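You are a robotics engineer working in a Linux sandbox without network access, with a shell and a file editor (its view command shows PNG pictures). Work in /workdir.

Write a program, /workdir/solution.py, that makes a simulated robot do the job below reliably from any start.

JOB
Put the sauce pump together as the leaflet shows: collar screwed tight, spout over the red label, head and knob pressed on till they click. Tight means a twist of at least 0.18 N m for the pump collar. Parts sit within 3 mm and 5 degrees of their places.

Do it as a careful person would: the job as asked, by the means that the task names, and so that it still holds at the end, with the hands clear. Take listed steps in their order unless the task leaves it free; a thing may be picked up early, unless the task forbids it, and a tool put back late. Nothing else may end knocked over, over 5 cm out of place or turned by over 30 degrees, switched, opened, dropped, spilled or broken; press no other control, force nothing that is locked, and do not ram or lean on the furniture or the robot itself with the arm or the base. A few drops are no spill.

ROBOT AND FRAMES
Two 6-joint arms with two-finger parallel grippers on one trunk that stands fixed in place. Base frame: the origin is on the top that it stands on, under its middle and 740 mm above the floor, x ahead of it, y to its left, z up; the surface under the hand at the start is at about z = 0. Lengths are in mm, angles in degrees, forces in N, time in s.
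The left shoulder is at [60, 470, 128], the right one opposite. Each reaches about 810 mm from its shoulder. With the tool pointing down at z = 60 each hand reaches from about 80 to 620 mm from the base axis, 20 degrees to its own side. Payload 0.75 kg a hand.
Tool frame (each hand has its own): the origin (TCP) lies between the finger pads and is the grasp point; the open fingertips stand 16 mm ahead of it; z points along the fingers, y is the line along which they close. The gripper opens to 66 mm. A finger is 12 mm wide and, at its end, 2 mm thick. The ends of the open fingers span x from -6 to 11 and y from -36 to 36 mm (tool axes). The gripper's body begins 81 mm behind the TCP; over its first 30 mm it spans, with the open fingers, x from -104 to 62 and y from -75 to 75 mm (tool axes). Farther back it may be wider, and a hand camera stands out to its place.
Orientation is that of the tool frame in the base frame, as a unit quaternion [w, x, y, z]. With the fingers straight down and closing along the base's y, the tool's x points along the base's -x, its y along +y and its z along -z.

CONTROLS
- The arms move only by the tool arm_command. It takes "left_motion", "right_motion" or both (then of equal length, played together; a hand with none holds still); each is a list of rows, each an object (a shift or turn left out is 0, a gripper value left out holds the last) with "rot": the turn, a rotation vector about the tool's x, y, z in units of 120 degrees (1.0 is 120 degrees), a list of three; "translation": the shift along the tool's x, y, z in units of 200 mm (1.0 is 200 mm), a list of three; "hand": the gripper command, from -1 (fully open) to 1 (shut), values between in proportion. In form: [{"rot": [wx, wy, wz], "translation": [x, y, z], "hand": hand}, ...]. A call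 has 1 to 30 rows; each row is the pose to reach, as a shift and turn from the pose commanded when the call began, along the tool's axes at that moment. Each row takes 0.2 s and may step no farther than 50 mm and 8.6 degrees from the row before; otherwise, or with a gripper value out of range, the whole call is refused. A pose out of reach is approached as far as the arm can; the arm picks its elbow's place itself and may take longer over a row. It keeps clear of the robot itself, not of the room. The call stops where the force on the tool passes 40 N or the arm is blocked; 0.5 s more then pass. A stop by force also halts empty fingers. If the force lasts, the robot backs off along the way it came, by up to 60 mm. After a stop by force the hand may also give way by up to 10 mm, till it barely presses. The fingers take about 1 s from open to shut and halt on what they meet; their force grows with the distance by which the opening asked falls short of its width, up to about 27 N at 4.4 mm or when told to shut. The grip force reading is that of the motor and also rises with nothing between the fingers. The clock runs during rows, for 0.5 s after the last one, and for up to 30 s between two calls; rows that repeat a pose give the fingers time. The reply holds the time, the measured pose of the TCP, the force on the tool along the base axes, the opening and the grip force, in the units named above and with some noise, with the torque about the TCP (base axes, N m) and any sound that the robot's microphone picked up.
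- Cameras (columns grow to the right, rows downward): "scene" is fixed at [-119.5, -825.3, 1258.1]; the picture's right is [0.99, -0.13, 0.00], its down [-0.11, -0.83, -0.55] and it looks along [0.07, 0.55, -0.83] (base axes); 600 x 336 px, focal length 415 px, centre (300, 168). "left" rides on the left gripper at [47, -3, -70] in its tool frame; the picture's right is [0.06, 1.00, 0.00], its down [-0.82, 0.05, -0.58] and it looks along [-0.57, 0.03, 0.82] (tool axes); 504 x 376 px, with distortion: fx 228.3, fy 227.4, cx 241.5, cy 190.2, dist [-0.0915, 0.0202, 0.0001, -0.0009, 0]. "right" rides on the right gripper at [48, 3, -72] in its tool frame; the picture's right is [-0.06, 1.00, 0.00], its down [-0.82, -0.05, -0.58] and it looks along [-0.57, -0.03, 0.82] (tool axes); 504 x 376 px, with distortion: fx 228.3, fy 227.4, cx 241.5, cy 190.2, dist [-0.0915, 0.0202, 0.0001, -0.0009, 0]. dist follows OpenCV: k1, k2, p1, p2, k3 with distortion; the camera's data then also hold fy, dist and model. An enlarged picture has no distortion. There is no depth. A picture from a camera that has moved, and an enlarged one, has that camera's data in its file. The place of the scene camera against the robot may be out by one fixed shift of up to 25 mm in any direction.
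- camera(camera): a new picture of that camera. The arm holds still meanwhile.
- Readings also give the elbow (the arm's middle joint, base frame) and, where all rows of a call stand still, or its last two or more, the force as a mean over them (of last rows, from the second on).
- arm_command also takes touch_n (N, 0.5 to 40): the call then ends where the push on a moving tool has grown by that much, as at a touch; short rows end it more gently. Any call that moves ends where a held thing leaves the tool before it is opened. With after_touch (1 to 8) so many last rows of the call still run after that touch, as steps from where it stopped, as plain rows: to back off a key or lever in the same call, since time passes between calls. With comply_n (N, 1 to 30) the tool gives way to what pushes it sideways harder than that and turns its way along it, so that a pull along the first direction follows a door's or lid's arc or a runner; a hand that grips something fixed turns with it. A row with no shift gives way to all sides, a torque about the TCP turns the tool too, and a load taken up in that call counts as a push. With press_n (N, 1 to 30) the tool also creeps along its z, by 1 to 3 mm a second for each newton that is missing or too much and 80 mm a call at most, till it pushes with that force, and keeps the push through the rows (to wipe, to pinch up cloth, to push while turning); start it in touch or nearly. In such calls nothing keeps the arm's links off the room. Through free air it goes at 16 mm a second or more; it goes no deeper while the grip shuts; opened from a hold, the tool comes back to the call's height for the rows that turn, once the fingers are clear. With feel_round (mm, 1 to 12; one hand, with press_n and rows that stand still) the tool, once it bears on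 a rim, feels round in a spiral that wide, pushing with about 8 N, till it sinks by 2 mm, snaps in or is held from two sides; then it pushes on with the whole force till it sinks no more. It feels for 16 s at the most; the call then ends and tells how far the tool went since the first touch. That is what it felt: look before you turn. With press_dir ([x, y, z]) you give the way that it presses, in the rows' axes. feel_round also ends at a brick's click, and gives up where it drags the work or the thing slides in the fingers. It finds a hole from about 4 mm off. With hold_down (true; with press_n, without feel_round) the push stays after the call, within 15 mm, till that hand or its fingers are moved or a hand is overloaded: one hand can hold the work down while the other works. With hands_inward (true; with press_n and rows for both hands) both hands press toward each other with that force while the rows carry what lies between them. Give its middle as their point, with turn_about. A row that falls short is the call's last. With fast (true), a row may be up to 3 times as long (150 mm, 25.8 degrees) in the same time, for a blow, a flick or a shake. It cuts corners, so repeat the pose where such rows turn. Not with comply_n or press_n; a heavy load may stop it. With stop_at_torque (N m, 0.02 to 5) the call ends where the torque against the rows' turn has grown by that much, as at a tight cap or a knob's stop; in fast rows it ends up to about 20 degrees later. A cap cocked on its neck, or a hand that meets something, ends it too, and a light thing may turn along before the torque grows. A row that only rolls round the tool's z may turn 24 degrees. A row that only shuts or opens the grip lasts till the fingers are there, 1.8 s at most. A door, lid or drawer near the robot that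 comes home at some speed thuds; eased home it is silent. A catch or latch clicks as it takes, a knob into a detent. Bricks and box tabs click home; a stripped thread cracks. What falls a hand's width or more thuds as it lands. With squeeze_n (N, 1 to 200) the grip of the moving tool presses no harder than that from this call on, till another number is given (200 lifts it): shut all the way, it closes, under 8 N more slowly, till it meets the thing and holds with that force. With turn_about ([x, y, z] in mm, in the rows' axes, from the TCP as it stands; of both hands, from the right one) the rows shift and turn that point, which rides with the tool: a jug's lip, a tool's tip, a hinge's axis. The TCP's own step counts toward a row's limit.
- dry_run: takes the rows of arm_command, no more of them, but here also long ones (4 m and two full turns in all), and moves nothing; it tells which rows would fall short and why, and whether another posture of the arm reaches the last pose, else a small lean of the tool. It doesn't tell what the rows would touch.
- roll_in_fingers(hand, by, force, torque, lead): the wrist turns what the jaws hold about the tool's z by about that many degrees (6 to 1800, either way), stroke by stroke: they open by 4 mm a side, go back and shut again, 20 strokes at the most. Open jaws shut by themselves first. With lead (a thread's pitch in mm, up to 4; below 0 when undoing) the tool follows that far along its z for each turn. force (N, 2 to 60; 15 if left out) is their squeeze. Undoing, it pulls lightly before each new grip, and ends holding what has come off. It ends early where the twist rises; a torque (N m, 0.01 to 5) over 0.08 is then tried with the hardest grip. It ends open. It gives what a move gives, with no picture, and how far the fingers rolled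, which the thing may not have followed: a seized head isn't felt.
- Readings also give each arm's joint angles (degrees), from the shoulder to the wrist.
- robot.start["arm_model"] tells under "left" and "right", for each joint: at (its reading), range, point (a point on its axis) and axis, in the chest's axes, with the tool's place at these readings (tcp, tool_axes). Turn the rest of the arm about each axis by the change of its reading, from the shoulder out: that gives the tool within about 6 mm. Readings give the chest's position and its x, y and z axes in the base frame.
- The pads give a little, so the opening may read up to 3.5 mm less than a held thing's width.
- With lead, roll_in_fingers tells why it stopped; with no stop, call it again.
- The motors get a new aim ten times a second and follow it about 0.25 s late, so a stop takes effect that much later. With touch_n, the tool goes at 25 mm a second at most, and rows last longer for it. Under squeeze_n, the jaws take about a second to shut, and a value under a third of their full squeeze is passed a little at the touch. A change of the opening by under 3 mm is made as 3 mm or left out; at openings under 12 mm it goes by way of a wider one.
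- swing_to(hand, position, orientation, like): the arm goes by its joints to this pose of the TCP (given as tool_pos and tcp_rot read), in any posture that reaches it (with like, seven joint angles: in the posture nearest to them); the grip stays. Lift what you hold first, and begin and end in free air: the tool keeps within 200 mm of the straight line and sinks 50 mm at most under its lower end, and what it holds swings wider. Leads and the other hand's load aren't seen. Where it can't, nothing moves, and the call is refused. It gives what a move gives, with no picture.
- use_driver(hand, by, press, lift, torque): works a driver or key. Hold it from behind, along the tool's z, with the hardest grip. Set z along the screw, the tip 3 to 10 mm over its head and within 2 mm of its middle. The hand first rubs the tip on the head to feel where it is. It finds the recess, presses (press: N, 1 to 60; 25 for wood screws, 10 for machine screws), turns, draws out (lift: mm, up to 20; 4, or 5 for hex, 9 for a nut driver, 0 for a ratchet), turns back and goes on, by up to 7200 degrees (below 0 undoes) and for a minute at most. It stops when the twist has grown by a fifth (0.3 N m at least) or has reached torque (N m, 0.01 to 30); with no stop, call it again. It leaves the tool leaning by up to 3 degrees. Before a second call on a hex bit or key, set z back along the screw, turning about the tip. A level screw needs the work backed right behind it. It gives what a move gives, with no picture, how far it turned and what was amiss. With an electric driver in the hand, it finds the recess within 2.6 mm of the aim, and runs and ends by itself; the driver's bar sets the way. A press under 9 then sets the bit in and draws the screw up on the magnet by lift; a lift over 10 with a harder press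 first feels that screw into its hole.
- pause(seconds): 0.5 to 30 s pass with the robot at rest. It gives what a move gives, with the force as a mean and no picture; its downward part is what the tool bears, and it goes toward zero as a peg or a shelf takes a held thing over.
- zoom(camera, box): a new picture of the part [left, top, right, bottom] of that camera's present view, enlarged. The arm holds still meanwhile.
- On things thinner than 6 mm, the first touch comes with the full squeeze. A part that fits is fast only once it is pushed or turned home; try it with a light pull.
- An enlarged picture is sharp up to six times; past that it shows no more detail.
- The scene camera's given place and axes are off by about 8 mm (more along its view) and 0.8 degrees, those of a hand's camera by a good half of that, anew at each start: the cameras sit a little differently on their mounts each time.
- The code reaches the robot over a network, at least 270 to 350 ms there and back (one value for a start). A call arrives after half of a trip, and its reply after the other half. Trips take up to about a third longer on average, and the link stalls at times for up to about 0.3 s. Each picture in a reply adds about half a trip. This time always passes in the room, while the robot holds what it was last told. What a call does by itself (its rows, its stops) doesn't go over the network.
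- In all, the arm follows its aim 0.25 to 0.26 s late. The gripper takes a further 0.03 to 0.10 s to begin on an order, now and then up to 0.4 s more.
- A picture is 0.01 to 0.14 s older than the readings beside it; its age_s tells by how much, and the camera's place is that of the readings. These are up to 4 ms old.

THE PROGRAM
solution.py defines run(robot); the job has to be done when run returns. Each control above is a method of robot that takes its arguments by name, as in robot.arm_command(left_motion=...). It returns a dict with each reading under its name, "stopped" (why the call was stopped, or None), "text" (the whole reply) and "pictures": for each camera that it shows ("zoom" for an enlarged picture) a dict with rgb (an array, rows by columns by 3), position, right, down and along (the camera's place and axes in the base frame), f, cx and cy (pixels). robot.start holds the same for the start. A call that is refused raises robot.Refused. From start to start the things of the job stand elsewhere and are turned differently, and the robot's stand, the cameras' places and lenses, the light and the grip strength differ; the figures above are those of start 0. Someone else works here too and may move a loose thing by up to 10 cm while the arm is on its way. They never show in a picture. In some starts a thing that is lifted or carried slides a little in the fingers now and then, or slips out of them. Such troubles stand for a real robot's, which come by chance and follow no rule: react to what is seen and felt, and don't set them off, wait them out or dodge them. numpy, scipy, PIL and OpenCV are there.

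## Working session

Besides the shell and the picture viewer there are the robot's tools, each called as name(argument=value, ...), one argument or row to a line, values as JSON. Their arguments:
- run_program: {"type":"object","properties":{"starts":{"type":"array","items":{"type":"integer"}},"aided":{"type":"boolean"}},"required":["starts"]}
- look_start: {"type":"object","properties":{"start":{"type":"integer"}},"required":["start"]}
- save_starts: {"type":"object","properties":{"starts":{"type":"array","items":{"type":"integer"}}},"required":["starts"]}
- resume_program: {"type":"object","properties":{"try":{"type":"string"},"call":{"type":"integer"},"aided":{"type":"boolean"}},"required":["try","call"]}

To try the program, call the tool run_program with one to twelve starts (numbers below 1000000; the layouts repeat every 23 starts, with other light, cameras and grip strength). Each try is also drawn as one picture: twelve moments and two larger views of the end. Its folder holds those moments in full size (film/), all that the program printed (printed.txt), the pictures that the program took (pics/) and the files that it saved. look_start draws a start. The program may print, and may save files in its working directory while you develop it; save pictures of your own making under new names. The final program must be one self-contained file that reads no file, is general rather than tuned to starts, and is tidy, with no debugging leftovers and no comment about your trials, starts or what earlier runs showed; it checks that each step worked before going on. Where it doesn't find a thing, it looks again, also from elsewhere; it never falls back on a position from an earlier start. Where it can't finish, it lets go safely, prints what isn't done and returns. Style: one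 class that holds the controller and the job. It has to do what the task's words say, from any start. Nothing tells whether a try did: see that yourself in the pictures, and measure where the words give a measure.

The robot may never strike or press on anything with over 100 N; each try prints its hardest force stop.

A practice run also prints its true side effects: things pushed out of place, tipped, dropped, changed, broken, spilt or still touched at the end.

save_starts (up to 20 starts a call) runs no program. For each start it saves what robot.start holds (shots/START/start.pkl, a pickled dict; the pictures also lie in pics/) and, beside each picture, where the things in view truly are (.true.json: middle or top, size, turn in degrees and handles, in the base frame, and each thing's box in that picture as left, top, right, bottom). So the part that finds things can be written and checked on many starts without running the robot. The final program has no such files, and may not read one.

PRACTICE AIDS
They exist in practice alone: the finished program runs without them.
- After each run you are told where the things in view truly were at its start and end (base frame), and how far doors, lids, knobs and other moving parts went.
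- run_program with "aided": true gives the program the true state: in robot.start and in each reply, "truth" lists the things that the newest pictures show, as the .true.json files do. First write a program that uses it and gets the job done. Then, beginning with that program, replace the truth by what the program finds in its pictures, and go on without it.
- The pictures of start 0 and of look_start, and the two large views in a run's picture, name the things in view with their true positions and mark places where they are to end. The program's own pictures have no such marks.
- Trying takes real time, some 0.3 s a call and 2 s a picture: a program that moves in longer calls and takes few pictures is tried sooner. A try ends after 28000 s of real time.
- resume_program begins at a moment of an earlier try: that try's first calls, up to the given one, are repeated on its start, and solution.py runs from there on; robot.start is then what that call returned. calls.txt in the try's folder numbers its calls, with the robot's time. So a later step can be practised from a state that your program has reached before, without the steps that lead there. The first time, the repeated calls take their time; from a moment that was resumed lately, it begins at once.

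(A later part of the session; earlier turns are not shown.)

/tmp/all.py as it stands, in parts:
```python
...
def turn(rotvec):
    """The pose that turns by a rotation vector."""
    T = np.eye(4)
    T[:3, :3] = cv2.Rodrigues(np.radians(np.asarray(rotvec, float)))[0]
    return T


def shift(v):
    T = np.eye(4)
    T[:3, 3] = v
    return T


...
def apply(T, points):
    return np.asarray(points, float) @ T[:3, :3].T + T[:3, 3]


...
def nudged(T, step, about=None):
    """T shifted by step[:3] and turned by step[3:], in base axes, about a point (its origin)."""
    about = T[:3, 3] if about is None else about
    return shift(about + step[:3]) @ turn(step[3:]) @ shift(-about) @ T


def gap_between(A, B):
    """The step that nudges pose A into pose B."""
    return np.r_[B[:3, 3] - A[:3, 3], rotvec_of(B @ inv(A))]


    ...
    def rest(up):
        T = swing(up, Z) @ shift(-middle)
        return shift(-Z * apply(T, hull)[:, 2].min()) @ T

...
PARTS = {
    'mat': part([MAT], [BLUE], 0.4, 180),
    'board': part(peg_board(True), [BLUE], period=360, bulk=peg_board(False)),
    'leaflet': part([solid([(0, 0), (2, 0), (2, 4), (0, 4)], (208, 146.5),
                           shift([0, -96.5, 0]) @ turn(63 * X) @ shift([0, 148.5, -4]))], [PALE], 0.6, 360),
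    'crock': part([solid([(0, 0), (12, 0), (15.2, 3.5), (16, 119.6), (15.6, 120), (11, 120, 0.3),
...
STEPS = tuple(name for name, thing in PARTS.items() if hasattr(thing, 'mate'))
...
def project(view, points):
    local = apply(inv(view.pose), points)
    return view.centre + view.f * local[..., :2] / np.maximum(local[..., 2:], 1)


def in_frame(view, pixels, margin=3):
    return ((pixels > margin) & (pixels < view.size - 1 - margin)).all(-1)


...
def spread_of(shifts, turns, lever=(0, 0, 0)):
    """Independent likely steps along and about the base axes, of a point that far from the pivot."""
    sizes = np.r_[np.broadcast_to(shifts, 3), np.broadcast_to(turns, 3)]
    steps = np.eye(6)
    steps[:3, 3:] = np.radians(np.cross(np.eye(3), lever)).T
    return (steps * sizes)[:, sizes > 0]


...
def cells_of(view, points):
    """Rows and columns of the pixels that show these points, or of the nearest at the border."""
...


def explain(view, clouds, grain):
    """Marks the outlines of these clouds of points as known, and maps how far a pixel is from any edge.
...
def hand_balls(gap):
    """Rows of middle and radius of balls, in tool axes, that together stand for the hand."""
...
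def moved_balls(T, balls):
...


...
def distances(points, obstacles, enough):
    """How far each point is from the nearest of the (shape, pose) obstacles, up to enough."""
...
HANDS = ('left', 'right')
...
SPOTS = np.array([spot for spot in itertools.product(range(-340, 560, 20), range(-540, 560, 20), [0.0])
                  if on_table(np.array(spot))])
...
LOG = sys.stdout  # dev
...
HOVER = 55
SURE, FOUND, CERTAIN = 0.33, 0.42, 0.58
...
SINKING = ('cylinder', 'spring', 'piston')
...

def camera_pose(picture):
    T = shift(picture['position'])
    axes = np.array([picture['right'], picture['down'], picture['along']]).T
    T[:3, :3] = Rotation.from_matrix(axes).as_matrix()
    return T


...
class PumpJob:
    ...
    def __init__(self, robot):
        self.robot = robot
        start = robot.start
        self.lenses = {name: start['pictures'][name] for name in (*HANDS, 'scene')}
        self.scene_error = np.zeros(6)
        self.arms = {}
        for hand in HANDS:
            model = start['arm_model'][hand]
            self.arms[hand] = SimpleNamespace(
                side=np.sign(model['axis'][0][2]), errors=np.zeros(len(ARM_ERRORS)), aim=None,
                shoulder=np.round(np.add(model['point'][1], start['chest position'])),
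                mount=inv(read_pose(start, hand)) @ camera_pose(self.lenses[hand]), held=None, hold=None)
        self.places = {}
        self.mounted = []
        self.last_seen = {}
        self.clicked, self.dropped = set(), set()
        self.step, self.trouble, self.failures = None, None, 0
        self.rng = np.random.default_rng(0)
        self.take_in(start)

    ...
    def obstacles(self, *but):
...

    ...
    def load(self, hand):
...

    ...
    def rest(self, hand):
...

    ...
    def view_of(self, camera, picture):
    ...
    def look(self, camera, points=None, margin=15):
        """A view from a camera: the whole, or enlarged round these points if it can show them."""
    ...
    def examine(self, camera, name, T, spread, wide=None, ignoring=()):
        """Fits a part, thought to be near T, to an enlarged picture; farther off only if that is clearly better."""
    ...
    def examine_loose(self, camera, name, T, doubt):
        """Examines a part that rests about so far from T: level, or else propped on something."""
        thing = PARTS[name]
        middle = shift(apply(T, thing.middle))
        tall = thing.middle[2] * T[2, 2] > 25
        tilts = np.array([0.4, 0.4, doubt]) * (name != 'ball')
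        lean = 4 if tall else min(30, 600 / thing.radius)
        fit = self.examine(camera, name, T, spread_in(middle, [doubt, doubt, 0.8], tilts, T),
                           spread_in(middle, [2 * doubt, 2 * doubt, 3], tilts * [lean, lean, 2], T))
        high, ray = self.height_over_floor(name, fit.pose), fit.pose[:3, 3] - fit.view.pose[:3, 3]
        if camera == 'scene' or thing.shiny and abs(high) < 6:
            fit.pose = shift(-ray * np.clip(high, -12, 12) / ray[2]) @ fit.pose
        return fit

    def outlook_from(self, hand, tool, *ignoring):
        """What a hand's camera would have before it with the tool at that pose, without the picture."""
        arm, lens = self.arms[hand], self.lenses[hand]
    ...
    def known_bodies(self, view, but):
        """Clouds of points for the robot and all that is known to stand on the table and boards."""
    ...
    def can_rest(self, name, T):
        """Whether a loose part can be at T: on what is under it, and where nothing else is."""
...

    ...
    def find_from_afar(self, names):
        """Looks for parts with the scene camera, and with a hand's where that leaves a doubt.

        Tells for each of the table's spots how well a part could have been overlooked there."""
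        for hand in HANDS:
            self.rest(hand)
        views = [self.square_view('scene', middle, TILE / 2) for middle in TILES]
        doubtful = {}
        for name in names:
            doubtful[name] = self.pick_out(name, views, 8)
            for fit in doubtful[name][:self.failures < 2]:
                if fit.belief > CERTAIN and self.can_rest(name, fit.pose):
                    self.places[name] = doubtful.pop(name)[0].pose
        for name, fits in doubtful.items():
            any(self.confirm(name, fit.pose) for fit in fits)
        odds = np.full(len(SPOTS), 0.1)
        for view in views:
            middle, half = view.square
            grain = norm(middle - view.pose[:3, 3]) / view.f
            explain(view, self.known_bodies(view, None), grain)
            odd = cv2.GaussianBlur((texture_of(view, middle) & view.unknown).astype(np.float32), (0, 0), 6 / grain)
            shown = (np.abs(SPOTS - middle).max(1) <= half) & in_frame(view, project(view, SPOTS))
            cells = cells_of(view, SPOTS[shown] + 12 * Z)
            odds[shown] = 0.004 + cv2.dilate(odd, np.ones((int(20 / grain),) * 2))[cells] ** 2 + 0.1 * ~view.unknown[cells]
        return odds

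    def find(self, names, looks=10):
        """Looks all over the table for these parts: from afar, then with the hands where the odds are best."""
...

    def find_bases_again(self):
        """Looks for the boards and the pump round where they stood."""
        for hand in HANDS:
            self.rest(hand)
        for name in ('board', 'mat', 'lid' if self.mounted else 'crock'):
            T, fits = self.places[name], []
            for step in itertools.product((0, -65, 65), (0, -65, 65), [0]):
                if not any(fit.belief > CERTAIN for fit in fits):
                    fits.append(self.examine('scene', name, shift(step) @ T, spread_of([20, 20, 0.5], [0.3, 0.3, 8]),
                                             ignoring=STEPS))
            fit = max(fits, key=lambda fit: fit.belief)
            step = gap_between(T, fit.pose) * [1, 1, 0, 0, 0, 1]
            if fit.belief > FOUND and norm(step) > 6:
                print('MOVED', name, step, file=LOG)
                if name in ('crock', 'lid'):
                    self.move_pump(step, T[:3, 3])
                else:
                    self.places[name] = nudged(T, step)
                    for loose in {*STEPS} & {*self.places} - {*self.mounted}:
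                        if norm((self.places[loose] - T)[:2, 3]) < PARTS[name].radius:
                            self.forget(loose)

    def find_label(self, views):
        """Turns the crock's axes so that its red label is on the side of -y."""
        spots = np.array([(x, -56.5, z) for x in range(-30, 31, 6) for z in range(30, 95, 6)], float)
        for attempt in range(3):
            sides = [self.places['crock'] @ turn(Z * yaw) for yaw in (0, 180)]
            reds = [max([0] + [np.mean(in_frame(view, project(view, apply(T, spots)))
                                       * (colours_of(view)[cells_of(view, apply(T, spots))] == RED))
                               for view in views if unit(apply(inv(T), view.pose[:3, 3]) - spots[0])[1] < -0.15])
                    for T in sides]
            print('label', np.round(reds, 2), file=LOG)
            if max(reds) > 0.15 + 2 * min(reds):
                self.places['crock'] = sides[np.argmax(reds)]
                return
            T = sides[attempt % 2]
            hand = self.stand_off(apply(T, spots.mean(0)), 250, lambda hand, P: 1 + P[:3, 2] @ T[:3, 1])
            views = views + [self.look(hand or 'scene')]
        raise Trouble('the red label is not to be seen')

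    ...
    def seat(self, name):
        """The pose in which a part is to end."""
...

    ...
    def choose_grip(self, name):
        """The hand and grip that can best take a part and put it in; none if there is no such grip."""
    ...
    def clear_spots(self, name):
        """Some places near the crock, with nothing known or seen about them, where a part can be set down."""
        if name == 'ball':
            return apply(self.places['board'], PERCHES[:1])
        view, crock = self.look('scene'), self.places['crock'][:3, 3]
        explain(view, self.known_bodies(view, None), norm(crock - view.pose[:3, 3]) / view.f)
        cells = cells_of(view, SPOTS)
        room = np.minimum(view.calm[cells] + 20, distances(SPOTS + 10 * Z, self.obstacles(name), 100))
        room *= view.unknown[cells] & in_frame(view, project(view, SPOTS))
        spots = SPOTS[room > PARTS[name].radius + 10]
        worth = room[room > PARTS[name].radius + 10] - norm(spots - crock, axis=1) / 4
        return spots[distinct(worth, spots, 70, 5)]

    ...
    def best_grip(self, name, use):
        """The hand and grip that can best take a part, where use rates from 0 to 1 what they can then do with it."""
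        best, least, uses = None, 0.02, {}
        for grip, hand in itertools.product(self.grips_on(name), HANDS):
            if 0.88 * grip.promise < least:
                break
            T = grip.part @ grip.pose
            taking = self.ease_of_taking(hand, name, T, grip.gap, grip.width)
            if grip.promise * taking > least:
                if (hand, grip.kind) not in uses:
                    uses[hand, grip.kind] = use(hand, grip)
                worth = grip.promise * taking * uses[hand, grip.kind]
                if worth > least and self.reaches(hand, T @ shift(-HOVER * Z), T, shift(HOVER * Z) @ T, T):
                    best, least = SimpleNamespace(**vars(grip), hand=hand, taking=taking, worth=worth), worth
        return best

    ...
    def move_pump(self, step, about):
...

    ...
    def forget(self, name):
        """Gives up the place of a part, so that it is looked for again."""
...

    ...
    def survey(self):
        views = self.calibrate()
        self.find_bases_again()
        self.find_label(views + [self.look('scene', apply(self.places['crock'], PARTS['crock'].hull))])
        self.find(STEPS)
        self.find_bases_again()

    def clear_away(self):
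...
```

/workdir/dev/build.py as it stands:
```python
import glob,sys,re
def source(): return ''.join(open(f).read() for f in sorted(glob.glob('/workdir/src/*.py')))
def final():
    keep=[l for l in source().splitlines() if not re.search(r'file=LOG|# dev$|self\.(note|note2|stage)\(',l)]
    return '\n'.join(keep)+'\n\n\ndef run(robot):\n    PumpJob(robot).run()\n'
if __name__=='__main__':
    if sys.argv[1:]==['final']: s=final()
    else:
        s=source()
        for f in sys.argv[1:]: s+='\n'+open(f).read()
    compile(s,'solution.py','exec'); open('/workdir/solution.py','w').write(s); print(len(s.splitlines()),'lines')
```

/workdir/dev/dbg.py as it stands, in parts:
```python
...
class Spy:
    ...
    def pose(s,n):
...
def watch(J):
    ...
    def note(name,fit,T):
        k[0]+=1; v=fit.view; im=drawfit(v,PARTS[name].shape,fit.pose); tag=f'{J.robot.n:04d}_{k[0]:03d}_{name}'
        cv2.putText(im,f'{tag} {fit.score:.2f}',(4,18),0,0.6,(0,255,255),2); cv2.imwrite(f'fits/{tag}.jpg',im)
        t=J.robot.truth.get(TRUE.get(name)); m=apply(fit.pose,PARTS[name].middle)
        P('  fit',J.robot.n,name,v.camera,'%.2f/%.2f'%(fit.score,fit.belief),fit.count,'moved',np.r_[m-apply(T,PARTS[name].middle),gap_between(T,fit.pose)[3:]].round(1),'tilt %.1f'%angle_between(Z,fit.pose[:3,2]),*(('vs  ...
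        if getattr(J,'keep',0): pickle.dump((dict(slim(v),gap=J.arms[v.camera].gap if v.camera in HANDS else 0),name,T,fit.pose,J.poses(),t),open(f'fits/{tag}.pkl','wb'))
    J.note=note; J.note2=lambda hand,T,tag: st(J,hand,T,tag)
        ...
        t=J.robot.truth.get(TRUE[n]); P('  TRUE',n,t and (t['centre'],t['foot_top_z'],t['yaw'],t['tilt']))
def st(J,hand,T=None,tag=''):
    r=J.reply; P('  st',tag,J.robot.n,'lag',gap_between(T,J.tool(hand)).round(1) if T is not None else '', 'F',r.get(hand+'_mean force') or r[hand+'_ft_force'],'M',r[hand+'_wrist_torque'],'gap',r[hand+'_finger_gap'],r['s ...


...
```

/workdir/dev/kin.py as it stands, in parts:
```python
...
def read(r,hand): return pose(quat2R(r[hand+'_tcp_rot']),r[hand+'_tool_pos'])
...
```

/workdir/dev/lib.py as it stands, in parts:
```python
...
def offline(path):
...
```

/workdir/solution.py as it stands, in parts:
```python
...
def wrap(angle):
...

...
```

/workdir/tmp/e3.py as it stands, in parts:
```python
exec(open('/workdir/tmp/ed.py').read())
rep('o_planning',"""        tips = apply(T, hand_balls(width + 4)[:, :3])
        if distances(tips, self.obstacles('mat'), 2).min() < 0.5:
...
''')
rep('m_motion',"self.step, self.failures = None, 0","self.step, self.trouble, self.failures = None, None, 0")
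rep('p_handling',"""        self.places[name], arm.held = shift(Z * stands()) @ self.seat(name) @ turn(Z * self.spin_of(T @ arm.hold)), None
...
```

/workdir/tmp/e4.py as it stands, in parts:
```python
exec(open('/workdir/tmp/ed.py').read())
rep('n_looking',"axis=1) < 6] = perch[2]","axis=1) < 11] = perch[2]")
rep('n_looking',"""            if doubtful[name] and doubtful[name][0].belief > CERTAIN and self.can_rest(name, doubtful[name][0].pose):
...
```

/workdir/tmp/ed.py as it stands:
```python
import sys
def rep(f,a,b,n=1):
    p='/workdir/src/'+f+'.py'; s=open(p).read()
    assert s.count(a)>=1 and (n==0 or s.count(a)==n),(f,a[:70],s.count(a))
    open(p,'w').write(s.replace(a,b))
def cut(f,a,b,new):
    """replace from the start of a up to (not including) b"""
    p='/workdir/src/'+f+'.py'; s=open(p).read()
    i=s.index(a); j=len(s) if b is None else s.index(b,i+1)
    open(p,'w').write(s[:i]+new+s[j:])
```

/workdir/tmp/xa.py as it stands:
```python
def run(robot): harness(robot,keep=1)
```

View /workdir/tmp/m1.png

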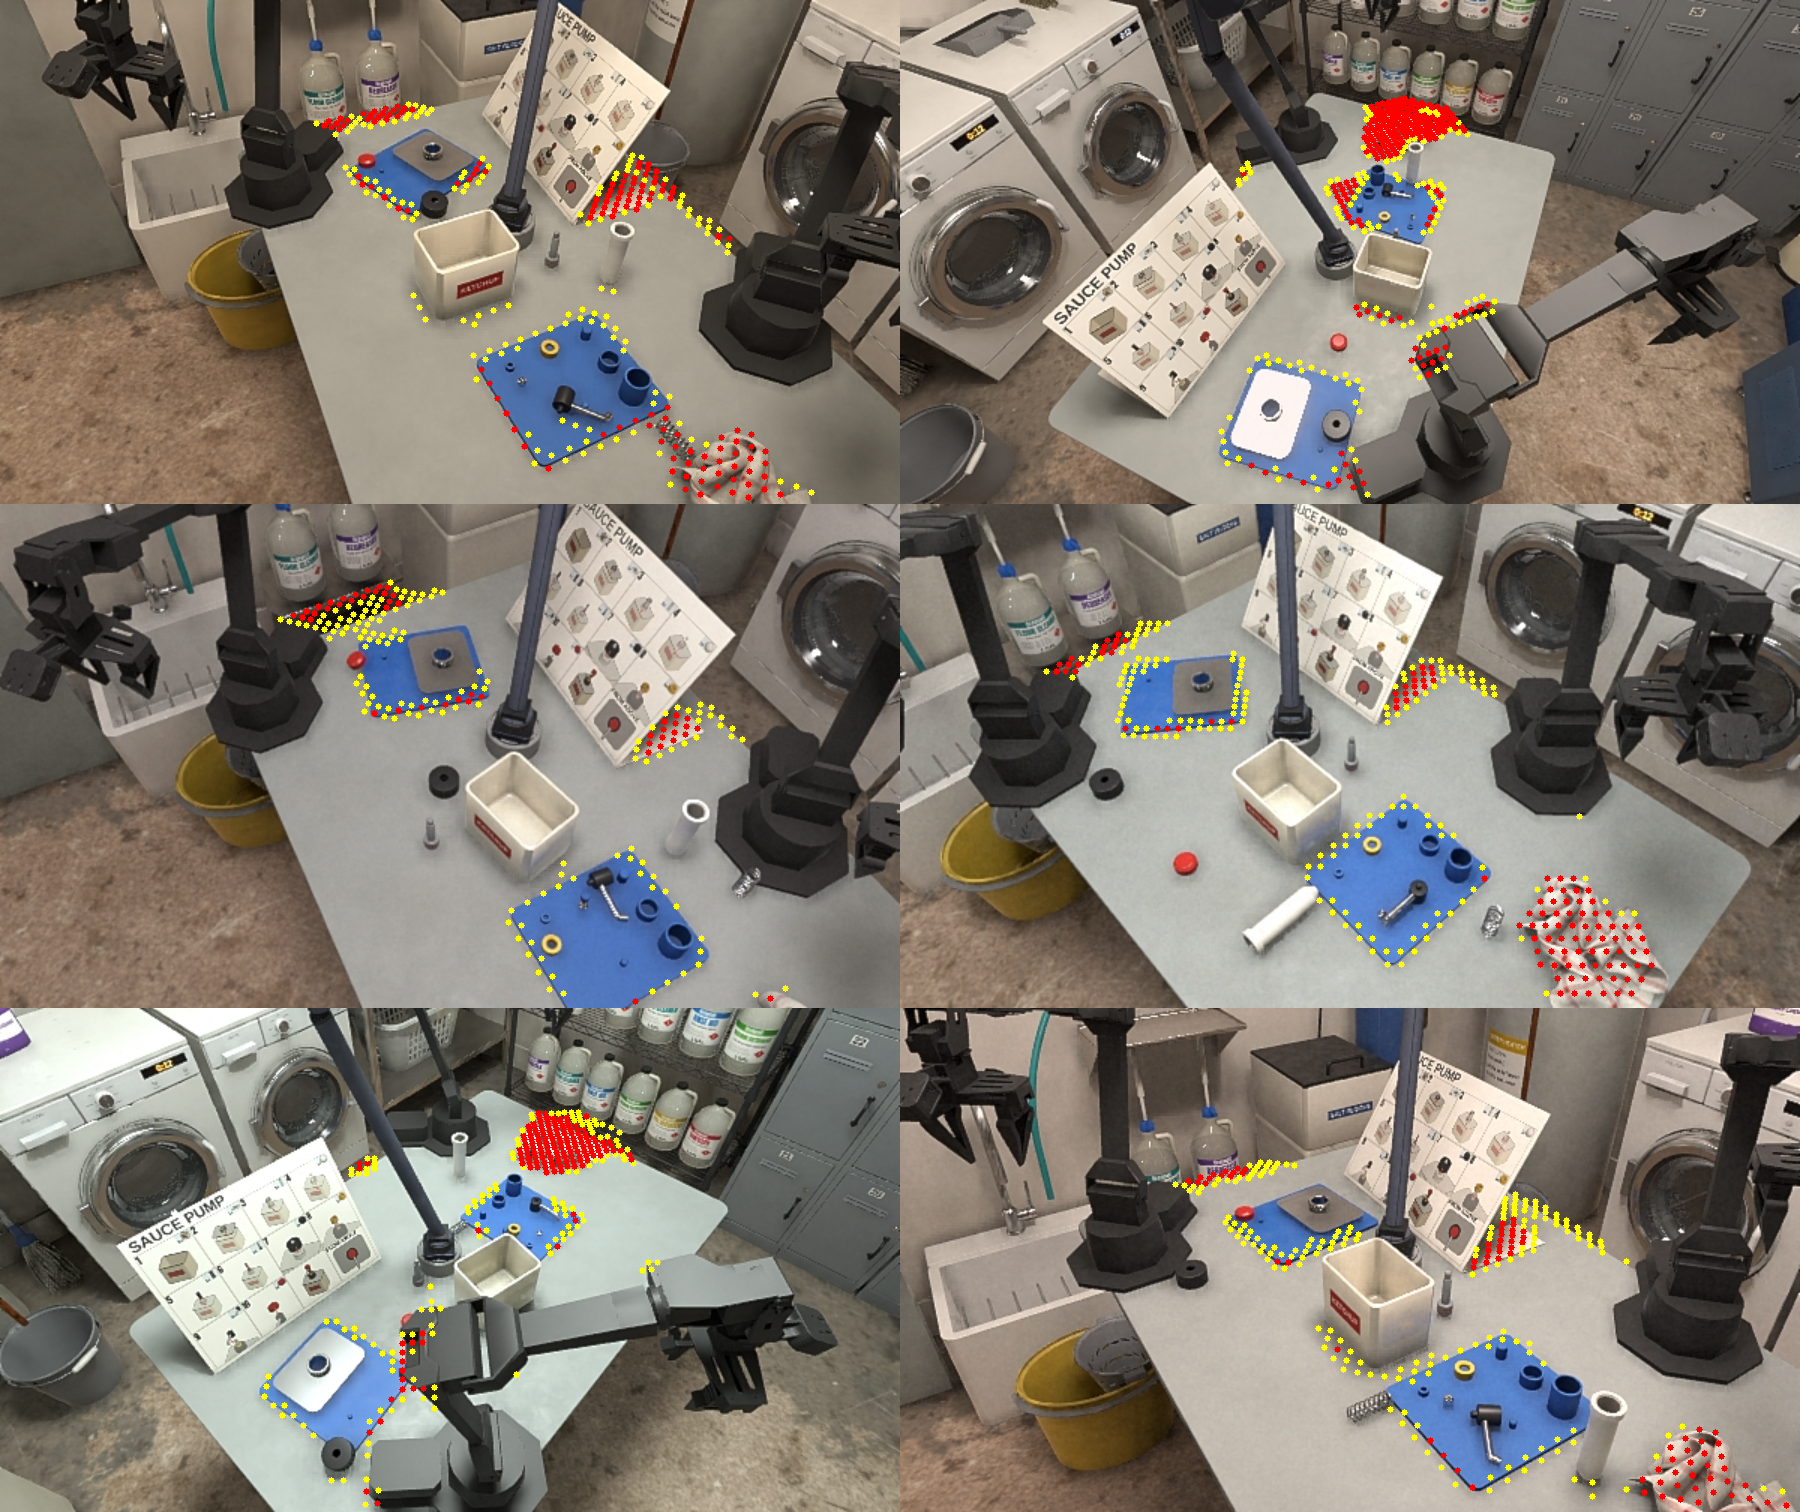

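```bash
cd /workdir && python3 - <<'E'
exec(open('/workdir/tmp/ed.py').read())
rep('n_looking','''            fit.pose = shift(-ray * np.clip(high, -12, 12) / ray[2]) @ fit.pose
        return fit
''','''            fit.pose = shift(-ray * np.clip(high, -12, 12) / ray[2]) @ fit.pose
        if name == 'spring' and camera in HANDS and abs(T[2, 2]) < 0.5:
            fit.belief *= 1.35  # its wire stands out less from the table and its own shadow when it lies
        return fit
''')
rep('n_looking','''                if fit.belief > CERTAIN and self.can_rest(name, fit.pose):
                    self.places[name] = doubtful''','''                plain = name not in SINKING or fit.pose[2, 2] > 0.5
                if fit.belief > CERTAIN and plain and self.can_rest(name, fit.pose):
                    self.places[name] = doubtful''')
cut('n_looking','    def find_bases_again(self):','    def find_label','''    def find_bases_again(self):
        """Looks for the boards and the pump round where they stood."""
        for hand in HANDS:
            self.rest(hand)
        for name in ('board', 'mat', 'lid' if self.mounted else 'crock'):
            T, belief, step = self.places[name], FOUND, np.zeros(6)
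            for yaw, x, y in itertools.product((0, -45, 45, 90), (0, -65, 65), (0, -65, 65)):
                if belief <= (FOUND if yaw else CERTAIN):
                    fit = self.examine('scene', name, nudged(T, np.array([x, y, 0, 0, 0, yaw])),
                                       spread_of([20, 20, 0.5], [0.3, 0.3, 8]), ignoring=STEPS)
                    if fit.belief * min(1, fit.count / 150) > belief:
                        belief, step = fit.belief * min(1, fit.count / 150), gap_between(T, fit.pose) * [1, 1, 0, 0, 0, 1]
            if norm(step) > 6:
                print('MOVED', name, step, file=LOG)
                self.note_move(name, step)

    def note_move(self, name, step):
        """Notes that a board or the pump has moved; what was on a board has to be looked for again."""
        T = self.places[name]
        if name in ('crock', 'lid'):
            self.move_pump(step, T[:3, 3])
            if abs(step[5]) > 30:
                self.find_label([])
        else:
            self.places[name] = nudged(T, step)
            for loose in {*STEPS} & {*self.places} - {*self.mounted}:
                if norm((self.places[loose] - T)[:2, 3]) < PARTS[name].radius:
                    self.forget(loose)

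    def overview(self):
        """The scene camera's whole view with the known things marked, and how busy the rest is at the table's spots."""
        view = self.look('scene')
        grain = norm(self.places['crock'][:3, 3] - view.pose[:3, 3]) / view.f
        explain(view, self.known_bodies(view, None), grain)
        busy = cv2.GaussianBlur((view.calm == 0).astype(np.float32), (0, 0), 12 / grain)
        return view, busy[cells_of(view, SPOTS + 10 * Z)] * in_frame(view, project(view, SPOTS + 10 * Z))

''')
rep('n_looking','''        spots = np.array([(x, -56.5, z) for x in range(-30, 31, 6) for z in range(30, 95, 6)], float)
''','''        spots = np.array([(x, -56.5, z) for x in range(-30, 31, 6) for z in range(30, 95, 6)], float)
        views = views + [self.look('scene', apply(self.places['crock'], PARTS['crock'].hull))]
''')
rep('q_job','''        self.find_label(views + [self.look('scene', apply(self.places['crock'], PARTS['crock'].hull))])
        self.find(STEPS)
        self.find_bases_again()
''','''        self.find_label(views)
        self.find(STEPS)
        self.find_bases_again()
        self.clutter = SPOTS[self.overview()[1] > 0.42]
''')
rep('m_motion','''        self.last_seen = {}
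''','''        self.last_seen, self.clutter = {}, SPOTS[:0]
''')
rep('o_planning','''        view, crock = self.look('scene'), self.places['crock'][:3, 3]
        explain(view, self.known_bodies(view, None), norm(crock - view.pose[:3, 3]) / view.f)
''','''        view, crock = self.overview()[0], self.places['crock'][:3, 3]
''')
rep('o_planning','''        best, least, uses = None, 0.02, {}
''','''        best, least, uses = None, 0.02, {}
        clutter = self.clutter[distances(self.clutter, self.obstacles(), 25) >= 25]
''')
rep('o_planning','''worth = grip.promise * taking * uses[hand, grip.kind]
''','''worth = grip.promise * taking * uses[hand, grip.kind] * headroom(T, grip.gap, clutter)
''')
rep('m_motion','''def camera_pose(picture):''','''def headroom(T, gap, spots):
    """From 0.2 to 1: how high a hand that comes straight to T stays over these spots of the table."""
    balls = np.vstack([moved_balls(T @ shift(-back * Z), hand_balls(gap)) for back in (0, HOVER)])
    over = (cdist(balls[:, :2], spots[:, :2]) < balls[:, 3:] + 14).any(1)
    return np.clip(np.min(balls[over, 2] - balls[over, 3], initial=60) / 60, 0.2, 1)


def camera_pose(picture):''')
E
cat > tmp/cl.py <<'E'
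import sys,json; sys.path.insert(0,'dev')
from lib import *
for run in sys.argv[1:]:
    J=offline(glob.glob(f'runs/{run}/state_*_survey.pkl')[0]); J.reaches=lambda *a:True; J.failures=0; J.mounted=[]
    f=sorted(glob.glob(f'runs/{run}/pics/0*_scene.png'))[1]; p=json.load(open(f[:-4]+'.json')); p['rgb']=cv2.imread(f)[...,::-1].copy()
    J.look=lambda c: J.view_of('scene',p)
    cl=SPOTS[J.overview()[1]>0.42]
    if 'spring' not in J.places:
        t=J.truth['pump spring']; J.places['spring']=shift([*t['centre'][:2],0])@turn(Z*t['yaw'])@PARTS['spring'].rests[1]
        if run=='039_start99': J.places['spring']=pickle.load(open(glob.glob('runs/039_start99/fits/0960*.pkl')[0],'rb'))[3]
    out=[]
    for name in STEPS:
        r=[]
        for J.clutter in (SPOTS[:0],cl):
            g=J.choose_grip(name); r.append(f'{g.hand[0]}{g.kind[:3]}{g.gap:.0f} {g.worth:.2f}' if g else 'NONE')
        if r[0]!=r[1]: out.append(f'{name} {r[0]} -> {r[1]}')
        J.places[name]=J.seat(name); J.mounted.append(name)
    print(run,len(cl),out,flush=True)
E
(python3 tmp/cl.py 039_start99 039_start86 039_start96 039_start104 039_start92 039_start105 038_start70 038_start79 038_start80 > tmp/o1.txt 2>&1 & python3 tmp/cl.py 039_start94 039_start95 039_start97 039_start100 038_start83 038_start87 038_start89 038_start90 038_start91 > tmp/o2.txt 2>&1; wait); cat tmp/o1.txt tmp/o2.txt
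```

```text
039_start99 146 ['spring l(45, 54, 0)44 0.71 -> l(-75, 54, 0)44 0.56']
039_start86 220 ['spring l(45, 54, 0)44 0.71 -> l(45, 54, 0)44 0.72']
039_start96 58 []
039_start104 123 []
039_start92 175 ['knob r(0, 10, 0)58 0.95 -> r(0, 10, 0)58 0.98']
039_start105 94 []
038_start70 116 []
038_start79 47 []
038_start80 153 []
039_start94 148 []
039_start95 164 []
039_start97 130 []
039_start100 97 []
038_start83 124 []
038_start87 75 []
038_start89 103 ['piston l(-75, 54, 0)34 0.49 -> l(-90, 44, 0)34 0.40']
038_start90 97 []
038_start91 60 []
```

```bash
cd /workdir && python3 - <<'E'
p='dev/dbg.py'; s=open(p).read()
a="def st(J,hand,T=None,tag=''):\n"
s=s.replace(a,a+"    t=J.robot.truth\n    if tag[:1]=='a' and 'pump collar' in t: tag+=' rel %d crock %d z %d'%(wrap(t['pump collar']['yaw']-t['crock lid']['yaw']),t['sauce crock']['yaw'],t['pump collar']['foot_top_z'][0])\n")
open(p,'w').write(s)
E
python3 dev/build.py dev/dbg.py tmp/xa.py; cp solution.py tmp/sol_041.py; rm -rf runs/03[45]_*/pics runs/03[45]_*/fits; df -h /workdir | tail -1
```

```text
2232 lines
/dev/vda        252G  8.7G   73G  11% /
```

run_program(
  starts=[98,101,107,108,111,122,127,128,109,115],
  aided=true,
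)

```text
start 98: the program ran to its end; ended at 1610 s after 692 calls; force stops 0; side effects: none; picture: runs/041_start98/film.png
truly, at the start (base frame, mm): sauce crock middle [150.0, 52.0, 60.0], turned 41.0 degrees; crock lid middle [-129.0, -205.0, 23.0], turned 53.0 degrees; pump cylinder middle [117.0, 360.0, 64.0], turned -116.0 degrees; valve ball middle [330.0, 155.0, 16.0], turned 140.0 degrees; pump spring middle [340.0, 46.0, 31.0], turned -175.0 degrees; pump piston middle [387.0, 284.0, 51.0], turned 111.0 degrees; portion ring middle [267.0, 182.0, 15.0], turned 45.0 degrees; pump collar middle [223.0, -51.0, 13.0], turned -101.0 degrees; spout head middle [372.0, 233.0, 28.0], turned 45.0 degrees; pump knob middle [-103.0, -340.0, 17.0], turned -35.0 degrees; glass cloth middle [432.0, 489.0, 24.0], its own corners [[409.0, 392.0, 13.0], [349.0, 513.0, 1.0], [442.0, 507.0, 58.0], [584.0, 455.0, 2.0]], 25% lying open; blue peg board middle [311.0, 226.0, 27.0], turned 45.0 degrees
truly, at the end (base frame, mm): sauce crock middle [151.0, 50.0, 60.0], turned 40.0 degrees; crock lid middle [151.0, 50.0, 127.0], turned -140.0 degrees; pump cylinder middle [151.0, 50.0, 87.0], turned 142.0 degrees; valve ball middle [151.0, 50.0, 42.0], turned 25.0 degrees; pump piston middle [151.0, 51.0, 158.0], turned 30.0 degrees; portion ring middle [151.0, 51.0, 162.0], turned -35.0 degrees; pump collar middle [151.0, 50.0, 142.0], turned -116.0 degrees; spout head middle [170.0, 27.0, 208.0], turned 40.0 degrees; pump knob middle [151.0, 51.0, 228.0], turned 155.0 degrees; glass cloth middle [432.0, 489.0, 24.0], its own corners [[409.0, 392.0, 13.0], [349.0, 513.0, 1.0], [442.0, 507.0, 58.0], [584.0, 455.0, 2.0]], 25% lying open; blue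 peg board middle [310.0, 227.0, 27.0], turned 45.0 degrees
The pump is put together.

start 101: the program ran to its end; ended at 1627 s after 692 calls; force stops 0; side effects: none; picture: runs/041_start101/film.png
truly, at the start (base frame, mm): sauce crock middle [172.0, 32.0, 60.0], turned 39.0 degrees; crock lid middle [-117.0, -191.0, 23.0], turned 29.0 degrees; pump cylinder middle [474.0, 247.0, 64.0], turned -4.0 degrees; valve ball middle [318.0, 132.0, 23.0], turned 45.0 degrees; pump spring middle [242.0, 384.0, 31.0], turned -60.0 degrees; pump piston middle [112.0, 226.0, 43.0], turned 127.0 degrees; portion ring middle [267.0, 182.0, 15.0], turned 45.0 degrees; pump collar middle [-33.0, -277.0, 21.0], turned -8.0 degrees; spout head middle [335.0, 226.0, 18.0], turned 83.0 degrees; pump knob middle [178.0, -154.0, 9.0], turned -139.0 degrees; blue peg board middle [311.0, 226.0, 27.0], turned 45.0 degrees; glass cloth middle [432.0, 489.0, 24.0], its own corners [[409.0, 392.0, 13.0], [349.0, 513.0, 1.0], [442.0, 507.0, 58.0], [584.0, 455.0, 2.0]], 25% lying open
truly, at the end (base frame, mm): sauce crock middle [173.0, 36.0, 60.0], turned 38.0 degrees; crock lid middle [173.0, 36.0, 127.0], turned 37.0 degrees; pump cylinder middle [173.0, 36.0, 87.0], turned -175.0 degrees; valve ball middle [173.0, 36.0, 42.0], turned -34.0 degrees; pump spring middle [173.0, 36.0, 90.0], turned -143.0 degrees; portion ring middle [173.0, 36.0, 162.0], turned -38.0 degrees; pump collar middle [173.0, 36.0, 142.0], turned -99.0 degrees; spout head middle [191.0, 12.0, 208.0], turned 37.0 degrees; pump knob middle [173.0, 37.0, 228.0], turned 122.0 degrees; glass cloth middle [432.0, 489.0, 24.0], its own corners [[409.0, 392.0, 13.0], [349.0, 513.0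, 1.0], [442.0, 507.0, 58.0], [584.0, 455.0, 2.0]], 25% lying open; blue peg board middle [311.0, 227.0, 27.0], turned 45.0 degrees
The pump is put together.

start 107: the program ran to its end; ended at 1780 s after 758 calls; force stops 0; side effects: none; picture: runs/041_start107/film.png
truly, at the start (base frame, mm): sauce crock middle [185.0, -41.0, 60.0], turned -132.0 degrees; crock lid middle [-162.0, -203.0, 23.0], turned 51.0 degrees; pump cylinder middle [27.0, 128.0, 64.0], turned 135.0 degrees; valve ball middle [359.0, 129.0, 16.0], turned 64.0 degrees; pump spring middle [92.0, 94.0, 31.0], turned 26.0 degrees; pump piston middle [300.0, 8.0, 43.0], turned -123.0 degrees; portion ring middle [320.0, 153.0, 15.0], turned 132.0 degrees; pump collar middle [107.0, -176.0, 13.0], turned 108.0 degrees; spout head middle [291.0, 226.0, 18.0], turned 36.0 degrees; pump knob middle [-159.0, -379.0, 9.0], turned -8.0 degrees; glass cloth middle [397.0, 453.0, 24.0], its own corners [[373.0, 357.0, 13.0], [314.0, 478.0, 1.0], [406.0, 472.0, 58.0], [549.0, 420.0, 2.0]], 25% lying open; blue peg board middle [276.0, 191.0, 27.0], turned 45.0 degrees
truly, at the end (base frame, mm): sauce crock middle [186.0, -39.0, 60.0], turned -132.0 degrees; crock lid middle [186.0, -39.0, 127.0], turned 48.0 degrees; pump cylinder middle [186.0, -39.0, 87.0], turned -118.0 degrees; valve ball middle [186.0, -39.0, 42.0], turned -177.0 degrees; pump spring middle [187.0, -39.0, 90.0], turned 61.0 degrees; portion ring middle [186.0, -39.0, 162.0], turned 120.0 degrees; pump collar middle [186.0, -39.0, 142.0], turned -19.0 degrees; spout head middle [164.0, -19.0, 208.0], turned -133.0 degrees; pump knob middle [186.0, -39.0, 228.0], turned 24.0 degrees; glass cloth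 middle [397.0, 453.0, 24.0], its own corners [[373.0, 357.0, 13.0], [314.0, 478.0, 1.0], [406.0, 472.0, 58.0], [549.0, 420.0, 2.0]], 25% lying open; blue peg board middle [276.0, 191.0, 27.0], turned 45.0 degrees
The pump is put together.

start 108: the program ran to its end; ended at 1755 s after 716 calls; force stops 0; side effects: none; picture: runs/041_start108/film.png
truly, at the start (base frame, mm): sauce crock middle [166.0, 11.0, 60.0], turned 45.0 degrees; crock lid middle [-154.0, -201.0, 23.0], turned 16.0 degrees; pump cylinder middle [80.0, 265.0, 64.0], turned -103.0 degrees; valve ball middle [283.0, 96.0, 23.0], turned 45.0 degrees; pump spring middle [96.0, -114.0, 31.0], turned 100.0 degrees; pump piston middle [68.0, 135.0, 43.0], turned 166.0 degrees; portion ring middle [232.0, 147.0, 15.0], turned 45.0 degrees; pump collar middle [-200.0, -354.0, 21.0], turned 90.0 degrees; spout head middle [326.0, 180.0, 18.0], turned -3.0 degrees; pump knob middle [120.0, -179.0, 9.0], turned 14.0 degrees; glass cloth middle [397.0, 453.0, 24.0], its own corners [[373.0, 357.0, 13.0], [314.0, 478.0, 1.0], [406.0, 472.0, 58.0], [549.0, 420.0, 2.0]], 25% lying open; blue peg board middle [276.0, 191.0, 27.0], turned 45.0 degrees
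truly, at the end (base frame, mm): sauce crock middle [166.0, 11.0, 60.0], turned 45.0 degrees; crock lid middle [166.0, 10.0, 127.0], turned 45.0 degrees; valve ball middle [167.0, 10.0, 42.0], turned -31.0 degrees; pump piston middle [167.0, 10.0, 158.0], turned 75.0 degrees; portion ring middle [167.0, 10.0, 162.0], turned -17.0 degrees; pump collar middle [166.0, 10.0, 142.0], turned 126.0 degrees; spout head middle [188.0, -12.0, 209.0], turned 44.0 degrees; pump knob middle [167.0, 11.0, 228.0], turned -47.0 degrees; glass cloth middle [397.0, 453.0, 24.0], its own corners [[373.0, 357.0, 13.0], [314.0, 478.0, 1.0], [406.0, 472.0, 58.0], [549.0, 420.0, 2.0]], 25% lying open; blue peg board middle [276.0, 190.0, 27.0], turned 45.0 degrees
The pump is put together.

start 111: the program ran to its end; ended at 1575 s after 687 calls; force stops 0; side effects: none; picture: runs/041_start111/film.png
truly, at the start (base frame, mm): sauce crock middle [202.0, 56.0, 60.0], turned 47.0 degrees; crock lid middle [-124.0, -195.0, 23.0], turned 26.0 degrees; pump cylinder middle [423.0, 230.0, 72.0], turned 53.0 degrees; valve ball middle [315.0, 151.0, 16.0], turned 64.0 degrees; pump spring middle [323.0, 360.0, 39.0], turned 163.0 degrees; pump piston middle [50.0, 79.0, 43.0], turned -45.0 degrees; portion ring middle [281.0, 179.0, 15.0], turned 42.0 degrees; pump collar middle [220.0, -135.0, 13.0], turned 105.0 degrees; spout head middle [360.0, 197.0, 18.0], turned -61.0 degrees; pump knob middle [136.0, -67.0, 9.0], turned -61.0 degrees; glass cloth middle [432.0, 489.0, 24.0], its own corners [[409.0, 392.0, 13.0], [349.0, 513.0, 1.0], [442.0, 507.0, 58.0], [584.0, 455.0, 2.0]], 25% lying open; blue peg board middle [327.0, 221.0, 27.0], turned 42.0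 degrees
truly, at the end (base frame, mm): sauce crock middle [202.0, 57.0, 60.0], turned 47.0 degrees; crock lid middle [202.0, 58.0, 127.0], turned 46.0 degrees; pump cylinder middle [202.0, 58.0, 87.0], turned 143.0 degrees; valve ball middle [202.0, 58.0, 42.0], turned 125.0 degrees; pump spring middle [202.0, 59.0, 90.0], turned 87.0 degrees; pump piston middle [202.0, 58.0, 158.0], turned -122.0 degrees; portion ring middle [202.0, 57.0, 162.0], turned -47.0 degrees; pump collar middle [202.0, 58.0, 142.0], turned -130.0 degrees; spout head middle [224.0, 37.0, 208.0], turned 47.0 degrees; pump knob middle [202.0, 58.0, 228.0], turned -90.0 degrees; glass cloth middle [432.0, 489.0, 24.0], its own corners [[409.0, 392.0, 13.0], [349.0, 513.0, 1.0], [442.0, 507.0, 58.0], [584.0, 455.0, 2.0]], 25% lying open; blue peg board middle [327.0, 221.0, 27.0], turned 42.0 degrees
The pump is put together.

start 122: the program ran to its end; ended at 1783 s after 759 calls; force stops 0; side effects: none; picture: runs/041_start122/film.png
truly, at the start (base frame, mm): sauce crock middle [162.0, -28.0, 60.0], turned 136.0 degrees; crock lid middle [-159.0, -221.0, 23.0], turned 67.0 degrees; pump cylinder middle [49.0, 205.0, 64.0], turned 164.0 degrees; valve ball middle [320.0, 126.0, 16.0], turned -167.0 degrees; pump spring middle [327.0, 356.0, 12.0], turned -42.0 degrees; pump piston middle [49.0, 100.0, 43.0], turned 54.0 degrees; portion ring middle [245.0, 148.0, 15.0], turned 48.0 degrees; pump collar middle [-10.0, -156.0, 18.0], turned 105.0 degrees; spout head middle [336.0, 223.0, 18.0], turned 88.0 degrees; pump knob middle [-89.0, -344.0, 17.0], turned 95.0 degrees; blue peg board middle [287.0, 194.0, 27.0], turned 48.0 degrees; glass cloth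 middle [397.0, 453.0, 24.0], its own corners [[373.0, 357.0, 13.0], [314.0, 478.0, 1.0], [406.0, 472.0, 58.0], [549.0, 420.0, 2.0]], 25% lying open
truly, at the end (base frame, mm): sauce crock middle [162.0, -27.0, 60.0], turned 136.0 degrees; crock lid middle [162.0, -27.0, 127.0], turned 136.0 degrees; pump cylinder middle [162.0, -27.0, 87.0], turned -179.0 degrees; valve ball middle [162.0, -27.0, 42.0], turned 116.0 degrees; pump spring middle [162.0, -27.0, 90.0], turned -89.0 degrees; pump piston middle [162.0, -27.0, 158.0], turned 113.0 degrees; portion ring middle [162.0, -27.0, 162.0], turned 18.0 degrees; pump collar middle [162.0, -27.0, 142.0], turned 171.0 degrees; spout head middle [184.0, -6.0, 208.0], turned 135.0 degrees; pump knob middle [162.0, -27.0, 228.0], turned -85.0 degrees; glass cloth middle [397.0, 453.0, 24.0], its own corners [[373.0, 357.0, 13.0], [314.0, 478.0, 1.0], [406.0, 472.0, 58.0], [549.0, 420.0, 2.0]], 25% lying open; blue peg board middle [286.0, 195.0, 27.0], turned 47.0 degrees
The pump is put together.

start 127: the program ran to its end; ended at 1772 s after 884 calls; force stops 0; side effects: none; picture: runs/041_start127/film.png
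truly, at the start (base frame, mm): sauce crock middle [185.0, 7.0, 60.0], turned 45.0 degrees; crock lid middle [-132.0, -192.0, 23.0], turned 10.0 degrees; pump cylinder middle [364.0, 10.0, 17.0], turned -133.0 degrees; valve ball middle [360.0, 158.0, 16.0], turned -148.0 degrees; pump spring middle [375.0, 318.0, 31.0], turned -34.0 degrees; pump piston middle [63.0, 108.0, 43.0], turned -158.0 degrees; portion ring middle [239.0, 144.0, 15.0], turned 43.0 degrees; pump collar middle [117.0, -321.0, 13.0], turned 27.0 degrees; spout head middle [346.0, 190.0, 28.0], turned 43.0 degrees; pump knob middle [272.0, -155.0, 9.0], turned -118.0 degrees; blue peg board middle [284.0, 186.0, 27.0], turned 43.0 degrees; glass cloth middle [397.0, 453.0, 24.0], its own corners [[373.0, 357.0, 13.0], [314.0, 478.0, 1.0], [406.0, 472.0, 58.0], [549.0, 420.0, 2.0]], 25% lying open
truly, at the end (base frame, mm): sauce crock middle [185.0, 7.0, 60.0], turned 45.0 degrees; crock lid middle [185.0, 7.0, 127.0], turned 44.0 degrees; pump cylinder middle [186.0, 7.0, 87.0], turned 28.0 degrees; valve ball middle [186.0, 7.0, 42.0], turned 79.0 degrees; pump spring middle [185.0, 8.0, 90.0], turned -69.0 degrees; pump piston middle [186.0, 7.0, 158.0], turned 66.0 degrees; portion ring middle [186.0, 7.0, 162.0], turned -135.0 degrees; pump collar middle [185.0, 7.0, 142.0], turned 48.0 degrees; spout head middle [207.0, -15.0, 208.0], turned 44.0 degrees; pump knob middle [186.0, 7.0, 228.0], turned -150.0 degrees; glass cloth middle [397.0, 453.0, 24.0], its own corners [[373.0, 357.0, 13.0], [314.0, 478.0, 1.0], [406.0, 472.0, 58.0], [549.0, 420.0, 2.0]], 25% lying open; blue peg board middle [284.0, 186.0, 27.0], turned 43.0 degrees
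The pump is put together.

start 128: the program ran to its end; ended at 1515 s after 694 calls; force stops 0; side effects: none; picture: runs/041_start128/film.png
truly, at the start (base frame, mm): sauce crock middle [161.0, 3.0, 60.0], turned 46.0 degrees; crock lid middle [-157.0, -174.0, 23.0], turned 52.0 degrees; pump cylinder middle [368.0, 314.0, 64.0], turned -85.0 degrees; valve ball middle [295.0, 132.0, 16.0], turned -75.0 degrees; pump spring middle [327.0, 30.0, 12.0], turned -136.0 degrees; pump piston middle [94.0, 103.0, 43.0], turned -170.0 degrees; portion ring middle [232.0, 147.0, 15.0], turned 45.0 degrees; pump collar middle [100.0, -331.0, 13.0], turned 128.0 degrees; spout head middle [346.0, 187.0, 18.0], turned 10.0 degrees; pump knob middle [-107.0, -312.0, 17.0], turned 19.0 degrees; glass cloth middle [397.0, 453.0, 24.0], its own corners [[373.0, 357.0, 13.0], [314.0, 478.0, 1.0], [406.0, 472.0, 58.0], [549.0, 420.0, 2.0]], 25% lying open; blue peg board middle [276.0, 191.0, 27.0], turned 45.0 degrees
truly, at the end (base frame, mm): sauce crock middle [161.0, 2.0, 60.0], turned 45.0 degrees; crock lid middle [161.0, 1.0, 127.0], turned 45.0 degrees; pump cylinder middle [161.0, 1.0, 87.0], turned 82.0 degrees; valve ball middle [161.0, 1.0, 42.0], turned -162.0 degrees; pump spring middle [160.0, 1.0, 90.0], turned 79.0 degrees; pump piston middle [161.0, 1.0, 158.0], turned 40.0 degrees; portion ring middle [160.0, 1.0, 162.0], turned -30.0 degrees; pump collar middle [161.0, 1.0, 142.0], turned 111.0 degrees; spout head middle [182.0, -20.0, 208.0], turned 45.0 degrees; pump knob middle [161.0, 1.0, 228.0], turned 167.0 degrees; glass cloth middle [397.0, 453.0, 24.0], its own corners [[373.0, 357.0, 13.0], [314.0, 478.0, 1.0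], [406.0, 472.0, 58.0], [549.0, 420.0, 2.0]], 25% lying open; blue peg board middle [276.0, 192.0, 27.0], turned 45.0 degrees
The pump is put together.

start 109: the program ran to its end; ended at 1432 s after 726 calls; force stops 0; side effects: none; picture: runs/041_start109/film.png
truly, at the start (base frame, mm): sauce crock middle [90.0, -115.0, 60.0], turned 139.0 degrees; crock lid middle [-240.0, -296.0, 23.0], turned 54.0 degrees; pump cylinder middle [286.0, 178.0, 72.0], turned -64.0 degrees; valve ball middle [231.0, 56.0, 16.0], turned -80.0 degrees; pump spring middle [96.0, 227.0, 12.0], turned -134.0 degrees; pump piston middle [146.0, -18.0, 43.0], turned 110.0 degrees; portion ring middle [163.0, 83.0, 15.0], turned 45.0 degrees; pump collar middle [-133.0, -368.0, 21.0], turned -61.0 degrees; spout head middle [230.0, 144.0, 18.0], turned -34.0 degrees; pump knob middle [-69.0, -203.0, 9.0], turned -128.0 degrees; glass cloth middle [326.0, 383.0, 24.0], its own corners [[303.0, 286.0, 13.0], [243.0, 407.0, 1.0], [336.0, 401.0, 58.0], [478.0, 349.0, 2.0]], 25% lying open; blue peg board middle [208.0, 126.0, 27.0], turned 45.0 degrees
truly, at the end (base frame, mm): sauce crock middle [91.0, -114.0, 60.0], turned 139.0 degrees; crock lid middle [91.0, -114.0, 127.0], turned 139.0 degrees; pump cylinder middle [91.0, -114.0, 87.0], turned -59.0 degrees; valve ball middle [91.0, -114.0, 42.0], turned 16.0 degrees; pump spring middle [92.0, -113.0, 90.0], turned -57.0 degrees; pump piston middle [91.0, -113.0, 158.0], turned -82.0 degrees; portion ring middle [91.0, -113.0, 162.0], turned -147.0 degrees; pump collar middle [91.0, -114.0, 142.0], turned -78.0 degrees; spout head middle [111.0, -91.0, 208.0], turned 138.0 degrees; pump knob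 middle [91.0, -113.0, 228.0], turned -48.0 degrees; glass cloth middle [326.0, 383.0, 24.0], its own corners [[303.0, 286.0, 13.0], [243.0, 407.0, 1.0], [336.0, 401.0, 58.0], [478.0, 349.0, 2.0]], 25% lying open
The pump is put together.

start 115: the program ran to its end; ended at 1540 s after 788 calls; force stops 0; side effects: none; picture: runs/041_start115/film.png
truly, at the start (base frame, mm): sauce crock middle [115.0, -111.0, 60.0], turned -146.0 degrees; crock lid middle [-242.0, -268.0, 23.0], turned 54.0 degrees; pump cylinder middle [64.0, 287.0, 64.0], turned -42.0 degrees; valve ball middle [240.0, 59.0, 16.0], turned 145.0 degrees; pump spring middle [44.0, 86.0, 12.0], turned 130.0 degrees; pump piston middle [-49.0, -65.0, 43.0], turned -88.0 degrees; portion ring middle [182.0, 74.0, 15.0], turned 129.0 degrees; pump collar middle [-192.0, -436.0, 19.0], turned 31.0 degrees; spout head middle [266.0, 127.0, 28.0], turned 45.0 degrees; pump knob middle [-68.0, -168.0, 9.0], turned -164.0 degrees; glass cloth middle [326.0, 383.0, 24.0], its own corners [[303.0, 286.0, 13.0], [243.0, 407.0, 1.0], [336.0, 401.0, 58.0], [478.0, 349.0, 2.0]], 25% lying open; blue peg board middle [205.0, 120.0, 27.0], turned 45.0 degrees
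truly, at the end (base frame, mm): sauce crock middle [116.0, -108.0, 60.0], turned -147.0 degrees; crock lid middle [116.0, -108.0, 127.0], turned 33.0 degrees; pump cylinder middle [117.0, -107.0, 87.0], turned 64.0 degrees; valve ball middle [117.0, -107.0, 42.0], turned -137.0 degrees; pump spring middle [116.0, -108.0, 90.0], turned -73.0 degrees; portion ring middle [116.0, -107.0, 162.0], turned -152.0 degrees; pump collar middle [116.0, -108.0, 142.0], turned 71.0 degrees; spout head middle [100.0, -82.0, 208.0], turned -148.0 degrees; pump knob middle [116.0, -107.0, 228.0], turned -161.0 degrees; glass cloth middle [326.0, 383.0, 24.0], its own corners [[303.0, 286.0, 13.0], [243.0, 407.0, 1.0], [336.0, 401.0, 58.0], [478.0, 349.0, 2.0]], 25% lying open
The pump is put together.
```

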